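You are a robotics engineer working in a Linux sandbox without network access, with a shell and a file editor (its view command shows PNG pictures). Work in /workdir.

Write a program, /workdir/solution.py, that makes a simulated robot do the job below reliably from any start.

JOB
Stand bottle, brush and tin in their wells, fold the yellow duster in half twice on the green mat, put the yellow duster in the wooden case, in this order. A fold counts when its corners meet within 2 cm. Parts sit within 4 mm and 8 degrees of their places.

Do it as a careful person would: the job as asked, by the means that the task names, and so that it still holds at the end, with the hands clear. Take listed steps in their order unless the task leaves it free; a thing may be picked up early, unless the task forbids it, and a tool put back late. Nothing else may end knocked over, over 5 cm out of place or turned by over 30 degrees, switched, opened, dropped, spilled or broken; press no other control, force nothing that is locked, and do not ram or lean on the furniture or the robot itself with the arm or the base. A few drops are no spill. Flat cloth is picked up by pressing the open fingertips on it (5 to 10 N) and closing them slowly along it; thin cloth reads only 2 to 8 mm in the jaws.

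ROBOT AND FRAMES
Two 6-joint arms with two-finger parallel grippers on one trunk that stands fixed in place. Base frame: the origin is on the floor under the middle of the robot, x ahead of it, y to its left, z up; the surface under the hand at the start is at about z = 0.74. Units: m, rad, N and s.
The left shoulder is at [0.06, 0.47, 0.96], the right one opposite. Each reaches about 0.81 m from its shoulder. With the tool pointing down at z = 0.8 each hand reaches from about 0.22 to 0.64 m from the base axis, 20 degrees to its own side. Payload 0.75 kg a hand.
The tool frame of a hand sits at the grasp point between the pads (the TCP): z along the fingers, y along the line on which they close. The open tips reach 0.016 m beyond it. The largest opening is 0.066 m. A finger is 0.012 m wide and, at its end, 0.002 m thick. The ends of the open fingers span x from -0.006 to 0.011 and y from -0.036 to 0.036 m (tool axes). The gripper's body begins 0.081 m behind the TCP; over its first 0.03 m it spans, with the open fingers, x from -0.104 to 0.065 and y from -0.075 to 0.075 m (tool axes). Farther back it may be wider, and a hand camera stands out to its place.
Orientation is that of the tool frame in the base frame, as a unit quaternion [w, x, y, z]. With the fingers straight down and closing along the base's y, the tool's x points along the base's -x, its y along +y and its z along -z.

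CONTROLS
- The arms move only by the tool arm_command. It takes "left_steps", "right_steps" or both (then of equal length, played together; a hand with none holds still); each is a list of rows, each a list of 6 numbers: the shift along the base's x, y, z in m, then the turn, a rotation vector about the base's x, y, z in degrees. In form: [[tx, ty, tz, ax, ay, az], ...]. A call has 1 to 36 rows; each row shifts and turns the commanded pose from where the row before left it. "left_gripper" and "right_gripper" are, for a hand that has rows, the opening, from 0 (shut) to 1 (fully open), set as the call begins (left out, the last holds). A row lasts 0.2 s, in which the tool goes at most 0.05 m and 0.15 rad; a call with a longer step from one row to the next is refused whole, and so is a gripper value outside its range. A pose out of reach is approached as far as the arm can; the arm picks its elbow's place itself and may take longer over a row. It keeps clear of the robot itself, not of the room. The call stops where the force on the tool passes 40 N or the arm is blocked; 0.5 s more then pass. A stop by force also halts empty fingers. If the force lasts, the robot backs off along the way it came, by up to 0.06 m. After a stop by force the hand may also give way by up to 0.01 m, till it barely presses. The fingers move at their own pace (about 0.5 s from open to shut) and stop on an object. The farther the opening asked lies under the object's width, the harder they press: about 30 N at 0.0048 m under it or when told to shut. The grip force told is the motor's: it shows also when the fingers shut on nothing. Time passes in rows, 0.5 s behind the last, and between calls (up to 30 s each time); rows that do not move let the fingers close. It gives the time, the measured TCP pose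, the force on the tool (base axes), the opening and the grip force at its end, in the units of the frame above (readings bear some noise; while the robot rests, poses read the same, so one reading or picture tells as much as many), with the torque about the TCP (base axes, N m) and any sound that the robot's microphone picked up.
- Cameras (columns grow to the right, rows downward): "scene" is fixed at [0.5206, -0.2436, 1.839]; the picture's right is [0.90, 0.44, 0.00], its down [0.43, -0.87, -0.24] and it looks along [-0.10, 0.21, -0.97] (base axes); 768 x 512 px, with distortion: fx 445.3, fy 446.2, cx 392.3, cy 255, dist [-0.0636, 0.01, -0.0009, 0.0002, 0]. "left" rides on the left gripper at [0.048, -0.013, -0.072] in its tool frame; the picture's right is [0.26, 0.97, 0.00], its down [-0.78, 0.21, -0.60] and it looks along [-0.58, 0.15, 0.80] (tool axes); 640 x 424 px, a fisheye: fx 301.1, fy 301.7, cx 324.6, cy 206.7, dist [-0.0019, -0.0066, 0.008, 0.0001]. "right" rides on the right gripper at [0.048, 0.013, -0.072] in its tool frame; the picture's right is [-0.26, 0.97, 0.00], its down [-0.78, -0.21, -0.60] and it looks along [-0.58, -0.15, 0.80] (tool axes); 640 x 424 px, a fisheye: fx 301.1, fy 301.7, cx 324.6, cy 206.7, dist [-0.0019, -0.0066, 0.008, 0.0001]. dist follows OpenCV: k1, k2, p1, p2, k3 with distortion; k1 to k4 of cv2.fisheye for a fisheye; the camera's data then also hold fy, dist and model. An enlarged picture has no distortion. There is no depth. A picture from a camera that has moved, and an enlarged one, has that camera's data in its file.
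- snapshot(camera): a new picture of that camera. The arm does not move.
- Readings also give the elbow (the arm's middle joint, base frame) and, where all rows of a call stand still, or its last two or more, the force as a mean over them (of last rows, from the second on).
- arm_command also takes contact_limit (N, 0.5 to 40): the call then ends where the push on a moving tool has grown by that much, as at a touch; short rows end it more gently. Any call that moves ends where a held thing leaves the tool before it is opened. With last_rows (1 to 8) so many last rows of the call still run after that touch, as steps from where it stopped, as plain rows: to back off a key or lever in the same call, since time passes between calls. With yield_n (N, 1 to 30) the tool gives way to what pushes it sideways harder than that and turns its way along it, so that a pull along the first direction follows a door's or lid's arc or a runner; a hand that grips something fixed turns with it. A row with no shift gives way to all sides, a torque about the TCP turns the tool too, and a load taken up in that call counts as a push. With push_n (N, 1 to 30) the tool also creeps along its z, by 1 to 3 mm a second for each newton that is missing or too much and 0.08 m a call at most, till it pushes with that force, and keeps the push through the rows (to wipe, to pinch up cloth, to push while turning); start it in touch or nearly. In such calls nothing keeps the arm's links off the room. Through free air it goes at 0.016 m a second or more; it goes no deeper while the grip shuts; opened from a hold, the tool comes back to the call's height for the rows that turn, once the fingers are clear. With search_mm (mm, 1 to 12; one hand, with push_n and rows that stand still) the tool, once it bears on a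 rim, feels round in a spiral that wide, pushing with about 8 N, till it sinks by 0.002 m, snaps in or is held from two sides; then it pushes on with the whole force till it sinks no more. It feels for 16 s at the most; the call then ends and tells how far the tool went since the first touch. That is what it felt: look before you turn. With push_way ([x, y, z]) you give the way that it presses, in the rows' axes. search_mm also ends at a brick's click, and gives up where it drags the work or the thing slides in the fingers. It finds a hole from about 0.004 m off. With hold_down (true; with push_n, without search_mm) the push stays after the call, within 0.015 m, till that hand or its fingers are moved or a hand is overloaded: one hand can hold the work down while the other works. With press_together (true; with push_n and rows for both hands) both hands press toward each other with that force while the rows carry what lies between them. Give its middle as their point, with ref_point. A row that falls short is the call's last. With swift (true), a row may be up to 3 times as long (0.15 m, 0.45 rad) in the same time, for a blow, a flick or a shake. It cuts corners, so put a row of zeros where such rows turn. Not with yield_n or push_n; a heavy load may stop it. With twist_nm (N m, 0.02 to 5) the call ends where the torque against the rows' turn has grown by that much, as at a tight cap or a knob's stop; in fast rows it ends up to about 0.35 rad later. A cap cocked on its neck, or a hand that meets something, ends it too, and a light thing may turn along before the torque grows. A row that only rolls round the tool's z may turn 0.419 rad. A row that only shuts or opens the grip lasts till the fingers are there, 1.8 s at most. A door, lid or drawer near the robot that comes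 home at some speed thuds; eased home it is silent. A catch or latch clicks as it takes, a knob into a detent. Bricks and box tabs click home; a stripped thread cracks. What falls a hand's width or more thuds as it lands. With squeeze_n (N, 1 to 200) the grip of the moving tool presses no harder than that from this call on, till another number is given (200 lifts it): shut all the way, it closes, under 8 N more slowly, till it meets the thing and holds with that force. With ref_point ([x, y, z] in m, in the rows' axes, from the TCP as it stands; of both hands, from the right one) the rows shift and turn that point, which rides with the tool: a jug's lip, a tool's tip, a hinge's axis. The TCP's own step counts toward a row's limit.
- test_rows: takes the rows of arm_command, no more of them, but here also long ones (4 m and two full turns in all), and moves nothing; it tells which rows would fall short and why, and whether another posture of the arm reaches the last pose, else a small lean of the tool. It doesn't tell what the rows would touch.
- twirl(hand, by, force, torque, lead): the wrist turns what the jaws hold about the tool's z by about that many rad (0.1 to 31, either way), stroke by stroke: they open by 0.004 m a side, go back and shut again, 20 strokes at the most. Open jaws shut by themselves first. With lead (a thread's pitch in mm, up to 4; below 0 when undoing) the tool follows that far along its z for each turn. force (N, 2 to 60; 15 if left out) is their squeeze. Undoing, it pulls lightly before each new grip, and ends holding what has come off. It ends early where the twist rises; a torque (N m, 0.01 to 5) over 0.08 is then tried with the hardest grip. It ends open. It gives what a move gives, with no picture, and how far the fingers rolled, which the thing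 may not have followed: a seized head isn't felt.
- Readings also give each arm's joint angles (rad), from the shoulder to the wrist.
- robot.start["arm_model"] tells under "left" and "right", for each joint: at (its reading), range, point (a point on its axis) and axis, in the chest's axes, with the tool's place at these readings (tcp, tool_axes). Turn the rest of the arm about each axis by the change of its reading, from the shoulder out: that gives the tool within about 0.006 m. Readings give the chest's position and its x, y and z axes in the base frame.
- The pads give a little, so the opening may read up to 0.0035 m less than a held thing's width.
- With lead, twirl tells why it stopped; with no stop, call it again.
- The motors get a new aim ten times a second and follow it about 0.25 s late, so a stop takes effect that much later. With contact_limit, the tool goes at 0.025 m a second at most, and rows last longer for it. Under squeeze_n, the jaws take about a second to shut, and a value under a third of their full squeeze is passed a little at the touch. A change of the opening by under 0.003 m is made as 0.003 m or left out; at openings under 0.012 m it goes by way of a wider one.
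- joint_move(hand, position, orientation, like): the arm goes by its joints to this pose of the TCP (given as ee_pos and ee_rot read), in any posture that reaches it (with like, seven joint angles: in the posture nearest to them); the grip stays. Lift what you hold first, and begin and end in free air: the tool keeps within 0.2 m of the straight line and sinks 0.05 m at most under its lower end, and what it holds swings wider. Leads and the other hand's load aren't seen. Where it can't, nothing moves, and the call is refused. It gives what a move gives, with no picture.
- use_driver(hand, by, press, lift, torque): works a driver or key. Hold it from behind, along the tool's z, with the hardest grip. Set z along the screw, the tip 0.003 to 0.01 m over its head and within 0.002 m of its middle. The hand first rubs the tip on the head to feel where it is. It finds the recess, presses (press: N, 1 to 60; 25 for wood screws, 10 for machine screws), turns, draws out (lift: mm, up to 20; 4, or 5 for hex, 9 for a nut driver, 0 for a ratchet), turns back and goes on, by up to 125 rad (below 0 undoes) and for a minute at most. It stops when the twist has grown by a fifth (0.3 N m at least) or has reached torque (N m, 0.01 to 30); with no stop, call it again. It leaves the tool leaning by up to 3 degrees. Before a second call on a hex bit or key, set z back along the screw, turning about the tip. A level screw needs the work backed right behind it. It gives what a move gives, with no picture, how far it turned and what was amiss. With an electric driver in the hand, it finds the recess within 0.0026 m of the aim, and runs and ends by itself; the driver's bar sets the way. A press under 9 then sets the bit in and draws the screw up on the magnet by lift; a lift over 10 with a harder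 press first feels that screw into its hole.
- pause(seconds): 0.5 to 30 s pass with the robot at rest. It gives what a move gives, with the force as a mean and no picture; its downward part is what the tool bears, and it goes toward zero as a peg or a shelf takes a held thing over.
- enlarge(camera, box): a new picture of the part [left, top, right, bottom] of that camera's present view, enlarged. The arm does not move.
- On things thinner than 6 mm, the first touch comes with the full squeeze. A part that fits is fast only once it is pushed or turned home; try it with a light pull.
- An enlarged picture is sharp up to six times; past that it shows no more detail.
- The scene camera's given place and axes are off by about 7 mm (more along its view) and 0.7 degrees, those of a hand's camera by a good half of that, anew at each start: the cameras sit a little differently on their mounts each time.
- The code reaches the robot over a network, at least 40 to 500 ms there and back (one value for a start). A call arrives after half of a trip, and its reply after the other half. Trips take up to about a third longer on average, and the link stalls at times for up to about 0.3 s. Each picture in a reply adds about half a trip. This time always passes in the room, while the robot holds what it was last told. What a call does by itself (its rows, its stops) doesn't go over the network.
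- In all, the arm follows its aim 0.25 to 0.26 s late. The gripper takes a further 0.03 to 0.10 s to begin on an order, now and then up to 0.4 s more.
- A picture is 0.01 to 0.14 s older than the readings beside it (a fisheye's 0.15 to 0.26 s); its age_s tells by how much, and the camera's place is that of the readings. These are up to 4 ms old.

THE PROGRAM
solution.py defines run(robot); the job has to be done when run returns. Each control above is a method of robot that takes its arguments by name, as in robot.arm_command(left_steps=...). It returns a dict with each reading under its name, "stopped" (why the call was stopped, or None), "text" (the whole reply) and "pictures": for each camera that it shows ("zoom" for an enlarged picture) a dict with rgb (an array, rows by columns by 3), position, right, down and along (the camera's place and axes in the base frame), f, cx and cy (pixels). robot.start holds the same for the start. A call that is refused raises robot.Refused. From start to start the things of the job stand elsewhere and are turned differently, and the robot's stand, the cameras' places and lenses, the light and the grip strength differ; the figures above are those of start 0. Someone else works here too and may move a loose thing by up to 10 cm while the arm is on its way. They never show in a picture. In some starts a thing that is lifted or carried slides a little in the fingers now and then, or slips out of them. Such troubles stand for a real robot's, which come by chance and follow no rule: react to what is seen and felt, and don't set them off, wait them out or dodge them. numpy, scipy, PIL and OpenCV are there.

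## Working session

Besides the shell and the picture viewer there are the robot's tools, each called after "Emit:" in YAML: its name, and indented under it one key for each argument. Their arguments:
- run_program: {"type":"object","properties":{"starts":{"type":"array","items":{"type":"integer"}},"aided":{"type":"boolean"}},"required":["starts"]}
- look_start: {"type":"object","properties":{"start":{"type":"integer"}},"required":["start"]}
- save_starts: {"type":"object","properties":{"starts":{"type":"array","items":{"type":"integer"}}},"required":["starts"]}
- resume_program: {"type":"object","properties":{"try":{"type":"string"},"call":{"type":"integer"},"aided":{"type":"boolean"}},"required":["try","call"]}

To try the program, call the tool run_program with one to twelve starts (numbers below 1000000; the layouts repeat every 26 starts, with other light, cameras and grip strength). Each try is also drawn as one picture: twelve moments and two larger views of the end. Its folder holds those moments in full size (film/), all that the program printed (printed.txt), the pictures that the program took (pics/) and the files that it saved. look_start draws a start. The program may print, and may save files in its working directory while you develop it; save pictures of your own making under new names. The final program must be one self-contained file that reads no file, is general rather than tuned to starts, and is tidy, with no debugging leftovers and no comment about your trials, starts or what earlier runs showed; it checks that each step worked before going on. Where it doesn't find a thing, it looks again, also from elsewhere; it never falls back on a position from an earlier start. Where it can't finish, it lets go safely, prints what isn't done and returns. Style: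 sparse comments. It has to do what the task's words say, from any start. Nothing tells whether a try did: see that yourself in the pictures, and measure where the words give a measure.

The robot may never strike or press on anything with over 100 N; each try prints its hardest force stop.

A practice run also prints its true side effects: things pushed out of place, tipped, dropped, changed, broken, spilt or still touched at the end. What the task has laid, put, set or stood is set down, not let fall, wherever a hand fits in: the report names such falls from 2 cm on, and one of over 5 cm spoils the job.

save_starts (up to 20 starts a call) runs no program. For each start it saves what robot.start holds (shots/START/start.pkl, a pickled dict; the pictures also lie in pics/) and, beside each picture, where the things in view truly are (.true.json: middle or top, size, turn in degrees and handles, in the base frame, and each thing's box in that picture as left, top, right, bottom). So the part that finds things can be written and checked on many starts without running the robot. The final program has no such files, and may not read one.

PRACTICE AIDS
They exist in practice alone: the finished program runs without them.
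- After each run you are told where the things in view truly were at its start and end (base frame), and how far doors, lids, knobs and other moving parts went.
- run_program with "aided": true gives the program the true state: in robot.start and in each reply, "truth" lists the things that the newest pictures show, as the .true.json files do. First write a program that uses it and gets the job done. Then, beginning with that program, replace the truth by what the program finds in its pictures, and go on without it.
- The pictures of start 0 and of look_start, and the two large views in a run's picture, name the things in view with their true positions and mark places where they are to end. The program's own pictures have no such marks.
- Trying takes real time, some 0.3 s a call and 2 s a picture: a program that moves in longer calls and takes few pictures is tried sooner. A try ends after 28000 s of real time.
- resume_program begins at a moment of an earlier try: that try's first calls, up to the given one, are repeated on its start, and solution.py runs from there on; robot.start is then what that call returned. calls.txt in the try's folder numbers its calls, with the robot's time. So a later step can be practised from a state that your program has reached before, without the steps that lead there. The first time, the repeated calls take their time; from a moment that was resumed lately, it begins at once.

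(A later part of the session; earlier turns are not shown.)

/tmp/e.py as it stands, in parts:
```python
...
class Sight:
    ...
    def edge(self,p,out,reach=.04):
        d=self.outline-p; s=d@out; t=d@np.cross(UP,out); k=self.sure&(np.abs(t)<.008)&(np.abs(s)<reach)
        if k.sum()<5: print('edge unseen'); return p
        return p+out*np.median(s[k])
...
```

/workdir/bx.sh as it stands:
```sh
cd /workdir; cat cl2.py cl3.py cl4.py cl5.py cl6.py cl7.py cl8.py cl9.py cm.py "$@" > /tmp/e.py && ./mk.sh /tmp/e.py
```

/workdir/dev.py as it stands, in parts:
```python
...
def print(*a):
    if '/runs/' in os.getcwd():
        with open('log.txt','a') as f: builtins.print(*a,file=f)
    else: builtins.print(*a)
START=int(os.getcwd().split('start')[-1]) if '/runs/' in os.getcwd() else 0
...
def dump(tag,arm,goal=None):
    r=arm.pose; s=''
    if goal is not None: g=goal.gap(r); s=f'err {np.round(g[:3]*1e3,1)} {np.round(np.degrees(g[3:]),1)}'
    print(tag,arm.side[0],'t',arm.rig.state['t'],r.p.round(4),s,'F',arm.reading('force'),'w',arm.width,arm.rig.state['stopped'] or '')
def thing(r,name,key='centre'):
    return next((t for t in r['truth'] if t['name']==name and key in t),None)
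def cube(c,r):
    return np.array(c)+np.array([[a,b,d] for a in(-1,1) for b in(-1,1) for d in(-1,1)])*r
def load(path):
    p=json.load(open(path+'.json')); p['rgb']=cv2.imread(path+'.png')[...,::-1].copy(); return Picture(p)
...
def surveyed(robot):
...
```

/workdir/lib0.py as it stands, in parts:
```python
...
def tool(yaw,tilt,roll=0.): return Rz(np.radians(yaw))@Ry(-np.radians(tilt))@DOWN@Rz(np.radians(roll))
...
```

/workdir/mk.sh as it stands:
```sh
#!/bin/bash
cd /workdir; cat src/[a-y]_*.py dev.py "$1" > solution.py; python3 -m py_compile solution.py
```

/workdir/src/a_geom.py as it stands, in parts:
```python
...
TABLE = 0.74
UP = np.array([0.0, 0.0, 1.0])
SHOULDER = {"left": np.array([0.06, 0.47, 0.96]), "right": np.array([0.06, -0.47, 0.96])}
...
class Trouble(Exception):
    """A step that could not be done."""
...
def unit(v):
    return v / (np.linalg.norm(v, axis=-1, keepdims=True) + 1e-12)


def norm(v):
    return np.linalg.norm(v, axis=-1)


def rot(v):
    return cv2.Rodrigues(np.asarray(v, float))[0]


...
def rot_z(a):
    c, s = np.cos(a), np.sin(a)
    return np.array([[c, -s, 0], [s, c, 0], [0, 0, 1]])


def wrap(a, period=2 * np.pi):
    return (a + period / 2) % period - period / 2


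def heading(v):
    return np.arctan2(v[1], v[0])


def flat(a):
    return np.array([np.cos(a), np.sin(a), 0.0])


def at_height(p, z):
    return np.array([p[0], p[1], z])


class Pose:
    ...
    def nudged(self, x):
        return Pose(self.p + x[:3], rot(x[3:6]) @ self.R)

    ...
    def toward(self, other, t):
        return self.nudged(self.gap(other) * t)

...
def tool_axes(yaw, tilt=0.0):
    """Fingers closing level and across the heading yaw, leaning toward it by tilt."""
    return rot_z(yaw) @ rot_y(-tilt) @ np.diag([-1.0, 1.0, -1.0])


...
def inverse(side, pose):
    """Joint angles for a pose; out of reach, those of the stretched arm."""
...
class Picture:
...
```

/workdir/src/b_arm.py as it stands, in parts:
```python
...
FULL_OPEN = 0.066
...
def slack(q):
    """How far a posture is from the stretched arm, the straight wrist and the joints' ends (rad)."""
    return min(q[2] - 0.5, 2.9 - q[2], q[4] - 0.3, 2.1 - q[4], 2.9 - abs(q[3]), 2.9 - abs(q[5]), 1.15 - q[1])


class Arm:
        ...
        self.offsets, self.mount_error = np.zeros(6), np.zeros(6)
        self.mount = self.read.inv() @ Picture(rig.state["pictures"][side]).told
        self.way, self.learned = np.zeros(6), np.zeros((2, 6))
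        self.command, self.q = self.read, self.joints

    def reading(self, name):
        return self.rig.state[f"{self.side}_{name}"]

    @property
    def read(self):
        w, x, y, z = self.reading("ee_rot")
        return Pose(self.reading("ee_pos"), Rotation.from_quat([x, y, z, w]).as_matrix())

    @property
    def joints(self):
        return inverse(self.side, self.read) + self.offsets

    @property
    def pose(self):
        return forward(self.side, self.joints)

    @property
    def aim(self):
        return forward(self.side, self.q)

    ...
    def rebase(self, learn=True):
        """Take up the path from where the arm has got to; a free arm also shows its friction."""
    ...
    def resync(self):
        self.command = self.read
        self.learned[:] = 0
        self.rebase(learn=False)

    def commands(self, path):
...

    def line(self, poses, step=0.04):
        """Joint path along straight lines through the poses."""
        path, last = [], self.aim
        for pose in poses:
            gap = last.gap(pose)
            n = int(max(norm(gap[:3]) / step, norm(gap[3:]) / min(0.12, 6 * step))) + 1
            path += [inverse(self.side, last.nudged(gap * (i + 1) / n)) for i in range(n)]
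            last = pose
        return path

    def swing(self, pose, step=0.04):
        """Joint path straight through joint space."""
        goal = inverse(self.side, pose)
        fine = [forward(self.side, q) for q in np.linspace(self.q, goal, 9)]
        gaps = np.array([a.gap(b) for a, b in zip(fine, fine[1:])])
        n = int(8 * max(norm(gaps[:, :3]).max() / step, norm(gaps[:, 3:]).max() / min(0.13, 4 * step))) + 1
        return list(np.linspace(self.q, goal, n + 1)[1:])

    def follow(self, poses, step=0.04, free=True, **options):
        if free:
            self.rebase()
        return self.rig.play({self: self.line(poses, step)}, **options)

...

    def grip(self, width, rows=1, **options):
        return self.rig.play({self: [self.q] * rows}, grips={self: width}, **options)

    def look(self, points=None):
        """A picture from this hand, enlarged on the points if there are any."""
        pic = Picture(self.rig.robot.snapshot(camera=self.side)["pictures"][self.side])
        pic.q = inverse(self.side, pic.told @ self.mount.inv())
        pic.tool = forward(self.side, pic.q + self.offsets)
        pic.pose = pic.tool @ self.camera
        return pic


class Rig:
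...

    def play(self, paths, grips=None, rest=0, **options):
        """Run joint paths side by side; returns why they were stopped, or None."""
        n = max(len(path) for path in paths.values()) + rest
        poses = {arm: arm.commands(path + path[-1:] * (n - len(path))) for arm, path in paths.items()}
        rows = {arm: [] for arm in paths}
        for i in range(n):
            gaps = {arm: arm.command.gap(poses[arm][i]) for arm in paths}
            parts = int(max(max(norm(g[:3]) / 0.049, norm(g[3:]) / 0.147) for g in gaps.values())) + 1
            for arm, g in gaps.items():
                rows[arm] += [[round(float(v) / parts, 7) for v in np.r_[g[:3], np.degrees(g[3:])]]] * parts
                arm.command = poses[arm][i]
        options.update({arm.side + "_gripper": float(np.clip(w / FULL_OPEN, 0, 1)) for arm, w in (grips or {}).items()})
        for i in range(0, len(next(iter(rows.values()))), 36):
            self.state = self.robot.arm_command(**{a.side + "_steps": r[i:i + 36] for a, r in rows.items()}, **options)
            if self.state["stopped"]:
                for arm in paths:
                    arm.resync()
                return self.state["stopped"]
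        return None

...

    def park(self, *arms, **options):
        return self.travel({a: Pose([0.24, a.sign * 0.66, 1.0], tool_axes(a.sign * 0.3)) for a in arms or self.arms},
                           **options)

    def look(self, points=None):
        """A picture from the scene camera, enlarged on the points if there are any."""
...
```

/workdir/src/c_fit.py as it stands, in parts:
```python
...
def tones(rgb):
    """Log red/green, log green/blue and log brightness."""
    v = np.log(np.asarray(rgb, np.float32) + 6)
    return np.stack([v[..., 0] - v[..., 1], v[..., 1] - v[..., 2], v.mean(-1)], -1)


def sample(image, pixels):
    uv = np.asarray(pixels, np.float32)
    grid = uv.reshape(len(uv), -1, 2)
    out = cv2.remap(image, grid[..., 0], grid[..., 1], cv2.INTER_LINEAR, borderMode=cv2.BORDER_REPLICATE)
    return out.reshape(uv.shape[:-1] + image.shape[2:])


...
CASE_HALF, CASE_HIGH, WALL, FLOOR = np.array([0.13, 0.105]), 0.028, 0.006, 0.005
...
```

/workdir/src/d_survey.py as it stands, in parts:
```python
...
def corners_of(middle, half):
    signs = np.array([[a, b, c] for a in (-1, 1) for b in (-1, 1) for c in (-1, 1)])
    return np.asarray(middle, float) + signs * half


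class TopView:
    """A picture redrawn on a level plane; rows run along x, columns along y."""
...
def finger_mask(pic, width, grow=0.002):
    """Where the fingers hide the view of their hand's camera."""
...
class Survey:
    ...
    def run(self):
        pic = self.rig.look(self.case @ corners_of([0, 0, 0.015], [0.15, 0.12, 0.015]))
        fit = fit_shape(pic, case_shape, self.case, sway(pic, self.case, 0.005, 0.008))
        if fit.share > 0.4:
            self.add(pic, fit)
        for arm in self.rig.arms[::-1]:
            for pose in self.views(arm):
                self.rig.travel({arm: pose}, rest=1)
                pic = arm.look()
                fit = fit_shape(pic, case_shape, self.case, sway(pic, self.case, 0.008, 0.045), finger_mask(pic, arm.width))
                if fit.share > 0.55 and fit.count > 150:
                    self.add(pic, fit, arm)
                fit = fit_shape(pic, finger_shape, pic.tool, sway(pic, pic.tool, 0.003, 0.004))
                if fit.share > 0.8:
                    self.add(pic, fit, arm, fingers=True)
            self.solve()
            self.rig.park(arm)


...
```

```bash
cd /workdir && mkdir -p old && cp -r src old/src_034 && mv cl*.py cm.py e[0-9]*.py t[0-9]*.py bx.sh old/ && python3 - <<'EOF'
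s=open('src/b_arm.py').read()
s=s.replace("""    return min(q[2] - 0.5, 2.9 - q[2], q[4] - 0.3, 2.1 - q[4], 2.9 - abs(q[3]), 2.9 - abs(q[5]), 1.15 - q[1])
""","""    return min(q[2] - 0.45, 2.95 - q[2], q[4] - 0.28, 2.15 - q[4], 2.9 - abs(q[3]), 2.9 - abs(q[5]), 1.25 - q[1])


def tip_offset(R, width=0.0):
    \"\"\"From the TCP to the middle of the fingertips, at the height of their lowest corner.\"\"\"
    tips = np.array([[x, y * width / 2, 0.016] for x in (-0.0015, 0.0085) for y in (-1, 1)]) @ R.T
    return at_height(tips.mean(0), tips[:, 2].min())


def on_tips(point, R, width=0.0):
    return Pose(point - tip_offset(R, width), R)
""")
a=s.index("    def line(self"); b=s.index("    def swing(")
s=s[:a]+'''    def reach(self, point, R, width=0.0):
        """A pose with the fingertips at the point, leaning away from R only as far as the reach demands."""
        axis = np.cross(UP, flat(heading(SHOULDER[self.side] - point)))
        best, most = None, -np.inf
        for lean in sorted(np.arange(-0.4, 0.85, 0.025), key=abs):
            pose = on_tips(point, rot(axis * lean) @ R, width)
            room = slack(inverse(self.side, pose))
            if room > 0.12:
                return pose
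            if room > most:
                best, most = pose, room
        print('out of reach', self.side, point, most)  #dev
        return best

'''+s[b:]
a=s.index("    def follow("); b=s.index("    def grip(")
s=s[:a]+'''    def follow(self, poses, step=0.04, **options):
        return self.rig.move({self: poses}, step, **options)

'''+s[b:]
s=s.replace('''    @property
    def camera(self):''','''    @property
    def tip(self):
        pose = self.pose
        return pose.p + tip_offset(pose.R, self.width)

    @property
    def camera(self):''')
s=s.replace('''    def look(self, points=None):
        """A picture from this hand, enlarged on the points if there are any."""
''','''    def look(self):
''').replace('''        pic.pose = pic.tool @ self.camera
''','''        pic.pose = pic.tool @ self.camera
        pic.hidden = finger_mask(pic, self.width)
''')
a=s.index("    def play("); b=s.index("    def park(")
s=s[:a]+'''    def send(self, rows, grips=None, **options):
        """Run rows of [shift, turn]; returns why they were stopped, or None."""
        options.update({arm.side + "_gripper": float(np.clip(w / FULL_OPEN, 0, 1)) for arm, w in (grips or {}).items()})
        steps = {arm.side + "_steps": [[round(float(v), 7) for v in np.r_[g[:3], np.degrees(g[3:])]] for g in gaps]
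                 for arm, gaps in rows.items()}
        for i in range(0, len(next(iter(rows.values()))), 36):
            self.state = self.robot.arm_command(**{name: r[i:i + 36] for name, r in steps.items()}, **options)
            if self.state["stopped"]:
                print('STOP', self.state["stopped"][11:90])  #dev
                for arm in rows:
                    arm.resync()
                return self.state["stopped"]
        return None

    def play(self, paths, rest=0, holding=False, **options):
        """Run joint paths side by side. Unless something is held, go on where a thing leaves the fingers."""
        n = max(len(path) for path in paths.values()) + rest
        paths = {arm: path + path[-1:] * (n - len(path)) for arm, path in paths.items()}
        for _ in range(3):
            rows = {arm: [] for arm in paths}
            for poses in zip(*[arm.commands(path) for arm, path in paths.items()]):
                gaps = [arm.command.gap(pose) for arm, pose in zip(paths, poses)]
                parts = int(max(max(norm(g[:3]) / 0.049, norm(g[3:]) / 0.147) for g in gaps)) + 1
                for arm, pose, gap in zip(paths, poses, gaps):
                    rows[arm] += [gap / parts] * parts
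                    arm.command = pose
            stop = self.send(rows, **options)
            if not stop or holding or "left the tool" not in stop:
                break
            done = sum(norm(np.array(path) - arm.q) for arm, path in paths.items()).argmin()
            paths = {arm: path[done:] for arm, path in paths.items()}
        return stop

    def move(self, routes, step=0.03, free=True, **options):
        """Straight lines through the poses, the arms keeping in step."""
        if free:
            for arm in routes:
                arm.rebase()
        paths, last = {arm: [] for arm in routes}, [arm.aim for arm in routes]
        for poses in zip(*routes.values()):
            gaps = [a.gap(b) for a, b in zip(last, poses)]
            n = int(max(max(norm(g[:3]) / step, norm(g[3:]) / 0.1) for g in gaps)) + 1
            for arm, start, gap in zip(routes, last, gaps):
                paths[arm] += [inverse(arm.side, start.nudged(gap * (i + 1) / n)) for i in range(n)]
            last = poses
        return self.play(paths, **options)

    def nudge(self, gaps, n=2, rest=1, **options):
        """Shift and turn the commands as they stand, keeping the press of arms that are in touch."""
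        gaps = {arm: np.r_[gap, np.zeros(6 - len(gap))] for arm, gap in gaps.items()}
        n = max(n, int(max(max(norm(g[:3]) / 0.04, norm(g[3:]) / 0.12) for g in gaps.values())) + 1)
        for arm, gap in gaps.items():
            arm.command, arm.q = arm.command.nudged(gap), inverse(arm.side, arm.aim.nudged(gap))
        return self.send({arm: [gap / n] * n + [0 * gap] * rest for arm, gap in gaps.items()}, **options)

    def settle(self, goals, within=0.002, tries=2, **options):
        for _ in range(tries):
            if max(norm(arm.pose.p - pose.p) for arm, pose in goals.items()) > within:
                self.move({arm: [pose] for arm, pose in goals.items()}, 0.008, **options)

    def land(self, goals, depth, grips=None):
        """Set the fingertips down at the goals and press by aiming that much deeper."""
        self.move({arm: [pose + UP * 0.035, pose + UP * 0.014] for arm, pose in goals.items()}, grips=grips)
        self.move({arm: [pose + UP * 0.012, pose + UP * 0.004] for arm, pose in goals.items()}, 0.004)
        for arm in goals:
            arm.rebase()
        self.nudge({arm: arm.pose.gap(pose - UP * depth) for arm, pose in goals.items()}, 3, 2)

    def lift(self, arms, height, **options):
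        for arm in arms:
            arm.q = arm.joints
        self.move({arm: [arm.aim + UP * 0.004, arm.aim + UP * 0.012] for arm in arms}, 0.006, False, **options)
        return self.move({arm: [arm.aim + UP * (height - 0.012)] for arm in arms}, 0.02, False, **options)

    def travel(self, goals, step=0.04, **options):
        for arm in goals:
            arm.rebase()
        return self.play({arm: arm.swing(pose, step) for arm, pose in goals.items()}, **options)

    def aside(self, *arms):
        return self.travel({a: Pose([0.3, a.sign * 0.5, 0.98], tool_axes(-a.sign * 0.3)) for a in arms or self.arms})

'''+s[b:]
open('src/b_arm.py','w').write(s)
s=open('src/d_survey.py').read()
s=s.replace("finger_mask(pic, arm.width))\n","pic.hidden)\n")
open('src/d_survey.py','w').write(s)
EOF
cat > src/f_cloth.py <<'EOF'


# ---------------------------------------------------------------- the duster

EIGHTH = np.pi / 4
HAND_BODY = np.vstack([corners_of([0, 0, -0.115], [0.04, 0.075, 0.035]), corners_of([-0.052, 0, -0.12], [0.052, 0.028, 0.04]),
                       corners_of([0.033, 0.005, -0.088], [0.033, 0.02, 0.023])])


def clear_of_table(pose, gap=0.012):
    return pose + UP * max(0.0, TABLE + gap - (pose @ HAND_BODY)[:, 2].min())


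class Outline:
    """The duster's outline on the mat around a point, and which parts of it are truly its edge."""

    def __init__(self, pic, middle, half, z=0.002):
        view = TopView(pic, middle - half, middle + half, TABLE + z, 0.001)
        red, warm, light = sample(tones(cv2.GaussianBlur(pic.rgb, (0, 0), 1)), view.pixels).transpose(2, 0, 1)
        known = view.seen & (sample(pic.hidden, view.pixels) == 0) if hasattr(pic, "hidden") else view.seen
        mat = known & (red < -0.08) & (warm > -0.05)
        if mat.sum() < 200:
            raise Trouble("the mat is not in sight")
        red, warm, light = (t - np.median(t[mat]) for t in (red, warm, light))
        cloth = known & (red > 0.06) & (red + warm + 0.6 * light.clip(0) > 0.3) & (warm > 1.2 * red - 0.2)
        cloth = cv2.morphologyEx(cloth.astype(np.uint8), cv2.MORPH_OPEN, np.ones((3, 3)))
        labels = cv2.connectedComponents(cloth)[1]
        worth = np.bincount(labels.ravel(), (warm.clip(0.05, 0.5) * cloth).ravel())
        if worth.max() < 20:
            raise Trouble("the duster is not in sight")
        self.view, self.mask = view, (labels == worth.argmax()).astype(np.uint8)
        self.area = self.mask.sum() * view.cell ** 2
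        rim = max(cv2.findContours(self.mask, cv2.RETR_EXTERNAL, cv2.CHAIN_APPROX_NONE)[0], key=len)[:, 0]
        inner = cv2.erode(known.astype(np.uint8), np.ones((7, 7)), borderValue=0)
        self.sure = inner[rim[:, 1], rim[:, 0]] > 0
        self.points = np.c_[view.low + rim[:, ::-1] * view.cell, np.full(len(rim), TABLE)]

    def box(self, yaw):
        """The heading nearest to yaw of the outline's sides, and its corners from the near left, anticlockwise."""
        yaw += wrap(np.radians(cv2.minAreaRect(self.points[:, :2].astype(np.float32))[2]) - yaw, np.pi / 2)
        return yaw, np.array([self.points[(self.points @ flat(yaw + k * EIGHTH)).argmax()] for k in (3, -3, -1, 1)])

    def corner(self, near, out, reach=0.035):
        offsets = self.points - near
        i = np.where(norm(offsets) < reach, offsets @ out, -1).argmax()
        return self.points[i] + out * 0.001 if self.sure[i] and norm(offsets[i]) < reach - 0.003 else None


class Duster:
    DEPTH = 0.022
    HEM, YAW = np.array([0.378, -0.06, TABLE]), EIGHTH

    def __init__(self, rig):
        self.rig = rig

    def overview(self, middle, half):
        self.rig.aside()
        return Outline(self.rig.look(corners_of(middle, [half, half, 0])), middle, half)

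    def find_corner(self, arm, near, out, reach=0.035):
        return Outline(arm.look(), near, 0.12).corner(near, out, reach)

    def scoop(self, goals, opening):
        """Press the open fingers on the mat on both sides of a corner, and close them on it."""
        rig = self.rig
        rig.land(goals, 0.003, {arm: opening for arm in goals})
        for _ in range(3):
            rig.nudge({arm: np.zeros(3) for arm in goals}, 7, 0, grips={arm: 0 for arm in goals}, squeeze_n=30)
            if max(arm.width for arm in goals) < 0.012:
                break
        for arm in goals:
            arm.resync()
        print('scoop', [(round((a.tip[2] - TABLE) * 1e3, 1), a.width) for a in goals])  #dev
        return all(0.0008 < arm.width < 0.012 for arm in goals)

    def holding(self, arm, corner, yaw, back=0.0):
        """The pose of a hand that holds its corner of the hem, with the duster lying toward yaw."""
        inward = yaw - arm.sign * EIGHTH
        return arm.reach(corner + flat(inward) * self.DEPTH, tool_axes(inward, 0.14 - back))

    def carry_hem(self, span, route, step=0.03, **options):
        routes = {arm: [self.holding(arm, middle + flat(yaw + np.pi / 2) * arm.sign * span / 2, yaw)
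                        for middle, yaw in route] for arm in self.rig.arms}
        if self.rig.move(routes, step, holding=True, **options) or min(arm.width for arm in routes) < 0.0008:
            raise Trouble("the duster slipped out of a hand")

    def take_hem(self, corners, yaw):
        rig = self.rig
        corners = dict(zip(rig.arms, corners))
        rig.travel({arm: self.holding(arm, k, yaw) + UP * 0.045 for arm, k in corners.items()},
                   grips={arm: FULL_OPEN for arm in corners}, rest=1)
        todo = rig.arms
        for _ in range(3):
            for arm in todo:
                seen = self.find_corner(arm, corners[arm], -flat(yaw - arm.sign * EIGHTH), 0.045)
                if seen is None:
                    raise Trouble("a corner of the duster is not where it was seen")
                corners[arm] = seen
            self.scoop({arm: self.holding(arm, corners[arm], yaw) for arm in todo}, FULL_OPEN)
            todo = [arm for arm in todo if not 0.0008 < arm.width < 0.008]
            if not todo:
                return corners[rig.left], corners[rig.right]
            rig.lift(todo, 0.045, grips={arm: FULL_OPEN for arm in todo}, rest=1)
        raise Trouble("the duster's corners could not be picked up")

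    def first_fold(self, corners, yaw):
        """Hang the duster from its near corners, lay its lower half down, and bring the held corners back over it."""
        rig = self.rig
        drop = norm(corners[2:].mean(0) - corners[:2].mean(0)) - 0.7 * self.DEPTH
        a, b = self.take_hem(corners[:2], yaw)
        middle, span = (a + b) / 2, norm(a - b) - 0.008
        hem, u = self.HEM, flat(self.YAW)
        self.carry_hem(span, [(middle + UP * 0.025, yaw)], 0.008, free=False)
        self.carry_hem(span, [(middle + drop * (0.25 * flat(yaw) + 0.6 * UP), yaw),
                              ((middle + hem) / 2 + drop * 0.15 * flat(yaw) + UP * (drop + 0.025), (yaw + self.YAW) / 2),
                              (hem - u * 0.04 + UP * (drop + 0.025), self.YAW)], rest=5)
        self.carry_hem(span, [(hem + u * ahead + UP * high, self.YAW) for ahead, high in
                              [(-0.015, drop - 0.005), (0.05, drop - 0.04), (0.09, drop - 0.05), (0.55 * drop, 0.46 * drop)]], 0.02)
        middle, yaw = hem + u * 0.04, self.YAW
        self.carry_hem(span, [(middle + u * 0.09 + UP * 0.09, yaw), (middle + u * 0.05 + UP * 0.06, yaw)], 0.015, rest=1)
        below = {arm: middle + flat(yaw + np.pi / 2) * arm.sign * span / 2 for arm in rig.arms}
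        below = {arm: self.find_corner(arm, k, -flat(yaw - arm.sign * EIGHTH), 0.06) for arm, k in below.items()}
        k = true_corners(rig); print('below', [None if v is None else mm(v - k[i], yaw) for v, i in zip(below.values(), (3, 2))], 'prior', mm(k[3] - middle, yaw), mm(k[2] - middle, yaw))  #dev
        if any(k is None for k in below.values()):
            raise Trouble("the duster's lower corners are not in sight")
        middle, across = (below[rig.left] + below[rig.right]) / 2, unit(below[rig.left] - below[rig.right])
        yaw = heading(across) - np.pi / 2
        goals = {arm: k + across * arm.sign * 0.004 for arm, k in below.items()}
        self.carry_hem(span, [(middle + flat(yaw) * 0.025 + UP * 0.04, yaw), (middle + UP * 0.018, yaw)], 0.012)
        rig.settle({arm: self.holding(arm, k + UP * 0.014, yaw) for arm, k in goals.items()})
        rig.move({arm: [self.holding(arm, k + UP * 0.006, yaw)] for arm, k in goals.items()}, 0.006)
        rig.play({arm: [arm.q] * 4 for arm in goals}, grips={arm: 0.02 for arm in goals})
        rig.move({arm: [arm.aim - flat(yaw - arm.sign * EIGHTH) * 0.004 + UP * 0.02, arm.aim + UP * 0.06] for arm in goals},
                 0.01, False)
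        return below, yaw

    def peel_route(self, arm, start, pivot, end, s, v, n=12):
        """The held corner swings about the pivot on a circle that leans toward the spine, turning over as it goes."""
        first, last = Pose(start, tool_axes(heading(s + v), 0.75)), Pose(start, tool_axes(heading(s - v), -0.8))
        side = v * np.cos(0.58) + UP * np.sin(0.58)
        angles = [np.arctan2((p - pivot) @ v, (pivot - p) @ s) for p in (start, end)]

        def circle(t):
            angle = np.interp(t, [0, 1], angles)
            return pivot + 0.107 * (side * np.sin(angle) - s * np.cos(angle))

        route = []
        for t in np.linspace(0, 1, n + 1)[1:]:
            point = circle(t) + (start - circle(0)) * max(0, 1 - 3 * t) + (end - circle(1)) * max(0, 3 * t - 2)
            point = point + s * 0.025 * np.sin(min(2 * t, 1) * np.pi)
            route.append(clear_of_table(arm.reach(point, first.toward(last, min(1, 1.15 * t)).R)))
        return route

    def second_fold(self, corner, target):
        rig, arm = self.rig, self.rig.right
        s = unit(target - corner)
        v = np.cross(UP, s)
        inward = unit(s + v)
        axes = tool_axes(heading(inward), 0.75)
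        rig.travel({arm: arm.reach(corner + inward * 0.018, tool_axes(heading(inward), 0.2)) + UP * 0.05},
                   grips={arm: FULL_OPEN}, rest=1)
        corner = self.find_corner(arm, corner, -inward)
        if corner is None:
            raise Trouble("a corner of the duster is not where it was seen")
        point = corner + inward * 0.018
        arm.follow([on_tips(point, axes) + UP * 0.04])
        self.scoop({arm: on_tips(point, axes, FULL_OPEN)}, FULL_OPEN)
        arm.follow([on_tips(point + UP * 0.012, axes)], 0.008, free=False)
        pivot = (corner + target) / 2
        route = self.peel_route(arm, point + UP * 0.012, pivot, target - s * 0.046 + v * 0.022 + UP * 0.018, s, v)
        for i in range(0, len(route), 3):
            arm.follow(route[i:i + 3], 0.015, rest=1)
        watcher = rig.left
        rig.travel({watcher: watcher.reach(pivot + v * 0.05 - s * 0.02 + UP * 0.13, tool_axes(heading(s), 0.1))},
                   grips={watcher: FULL_OPEN}, rest=1)
        DEV_SERVO  #dev
        arm.grip(0.009, 6)
        at, out = arm.aim, unit(s - v)
        arm.follow([at + out * 0.03, at + out * 0.05 + UP * 0.02, at + out * 0.06 + UP * 0.06], 0.008)
        return pivot + (v + s) * 0.062, s, v
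EOF
sed -i 's/        DEV_SERVO  #dev/        servo(self, arm, watcher, target, s, v)  #dev/' src/f_cloth.py
cat >> dev.py <<'EOF'
def true_corners(rig):
    t=thing(rig.robot.enlarge(camera='scene',box=rig.overview.box(cube([.42,.05,TABLE],[.25,.35,0]))),'yellow duster'); rig.true=np.array(t['own_corners']); return rig.true
def mm(v,yaw=0): return (np.asarray(v)@rot_z(yaw)*1e3).round().astype(int).tolist()
def gaps(rig,tag,yaw,pairs):
    k=true_corners(rig); d=k[:,None]-k; print(tag,[mm(k[i]-k[j],yaw) for i,j in pairs],*(['max %.0f/%.0f'%(norm(d[...,:2]).max()*1e3,norm(d).max()*1e3)] if len(pairs)>2 else []))
def keep(pic,name,**more):
    pickle.dump(dict(pic=pic.__dict__|dict(rgb=pic.rgb,pose=(pic.pose.p,pic.pose.R),told=None,tool=(pic.tool.p,pic.tool.R) if hasattr(pic,'tool') else None),**more),open(name+'.pkl','wb'))
def fetch(path):
    d=pickle.load(open(path,'rb')); p=Picture.__new__(Picture); p.__dict__.update(d['pic']); p.pose=p.told=Pose(*p.pose); p.tool=p.tool and Pose(*p.tool); return p,d
def slide(rig,case,goal):
    L=rig.left; way=case.R.T@unit(goal-case.p); best=None
    for w in (way,-way):
        p=w/np.abs(w[:2]/(CASE_HALF-WALL/2)).max()
        side=0 if abs(p[0])>CASE_HALF[0]-WALL else 1
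        p[1-side]=np.clip(p[1-side],*[(-.105,.045),(-.08,.08)][1-side])
        d=norm(case@p-SHOULDER['left'])
        if best is None or d<best[0]: best=d,p,side
    _,p,side=best; R=tool_axes(case.yaw+[-np.pi/2,0][side]); p=case@p+UP*.013
    P=L.reach(p,R); rig.travel({L:P+UP*.1},grips={L:.035}); L.follow([P+UP*.03,P],.02); L.grip(0,4)
    L.follow([L.reach(p+(goal-case.p)*t,R) for t in np.linspace(0,1,5)[1:]],.015,free=False); L.grip(.03,3); L.follow([L.aim+UP*.1],free=False)
EOF
cat > e27.py <<'EOF'
ALL=[(0,2),(3,2),(1,2)]
def servo(self,arm,watcher,target,s,v):
    rig=self.rig
    for i in range(2):
        gaps(rig,'held',heading(s),ALL); keep(watcher.look(),f'w{i}',true=rig.true,s=s,v=v,target=target,tip=arm.tip); keep(arm.look(),f'o{i}',true=rig.true,s=s,v=v,target=target,tip=arm.tip)
        if i==0: arm.follow([arm.aim+s*.01],.005,rest=1)
def transport(d,K,h,case,mode):
    rig=d.rig; L=rig.left; g=flat(h); dep=.028
    rig.travel({L:L.reach(K+g*dep,tool_axes(h,.1))+UP*.05},grips={L:.066},rest=1); k=d.find_corner(L,K,-g); K=K if k is None else k; p=K+g*dep
    d.scoop({L:L.reach(p,tool_axes(h,.1),.066)},.066); rig.lift([L],.04); gaps(rig,'up',0,ALL)
    c=case+[-.029,0,.005]; r=.09-dep
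    if mode==0:   # straight in, then pivot
        e=np.pi*.75; route=[(c+[.0,-.14,.05],-1.3),(c+[0,-.06,.055],-1.4),(c+[0,.02,.045],-1.4),(c+[-.015,.06,.035],-1.2),(c+[-.05,.06,.02],-.85),(c+[-.055,.057,.008],-.8)]
    elif mode==1: # hang
        e=np.pi*.75; t=flat(e); route=[(p+UP*.11-g*0,h),(p+g*.03+UP*.21,h),(c-t*.09+UP*.21,-.8),(c-t*.085+UP*.165,-.8),(c-t*.035+UP*.13,-.8),(c+t*.02+UP*.07,-.8),(c+t*(r+.005)+UP*.025,-.8),(c+t*(r+.01)+UP*.008,-.8)]
    else:
        t=flat(np.pi*.7); route=[(c-t*.16+UP*.06,-1.2),(c-t*.07+UP*.07,-1),(c+UP*.06,-.9),(c+t*(r+.005)+UP*.03,-.85),(c+t*(r+.012)+UP*.008,-.85)]
    L.follow([L.reach(q,tool_axes(a,.1)) for q,a in route],.015); gaps(rig,'in',0,ALL); print('w',L.width)
    L.grip(.04,4); L.follow([L.aim+UP*.02,L.aim+UP*.07],.01); rig.aside(); gaps(rig,'CASE',0,ALL); rig.look(cube(c,[.14,.14,0]))
def run(robot):
    rig,case=surveyed(robot); L,R=rig.arms
    V=[2,8,10,3,13,22,28,34,36,29,39,48].index(START); print('variant',V)
    home=np.array([.42,.38,TABLE]); slide(rig,case,home); d=Duster(rig)
    yaw,k=d.overview(np.array([.5,-.17,TABLE]),.33).box(0)
    below,yaw=d.first_fold(k,yaw); gaps(rig,'e1',yaw,[(0,3),(1,2)])
    for a in rig.arms: keep(a.look(),'f'+a.side,true=rig.true,below=below[a],yaw=yaw)
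    m=(below[L]+below[R])/2+flat(yaw)*.06
    yaw,k=d.overview(m,.22).box(yaw)
    m,s,v=d.second_fold(k[0],k[1]); o=d.overview(m,.13); gaps(rig,'e2',heading(s),ALL); keep(L.look(),'x',true=rig.true)
    yaw,k=o.box(heading(s))
    transport(d,k[0],heading(k[2]-k[0]),home,V%3)
EOF
./mk.sh e27.py
```

```text
(no output)
```

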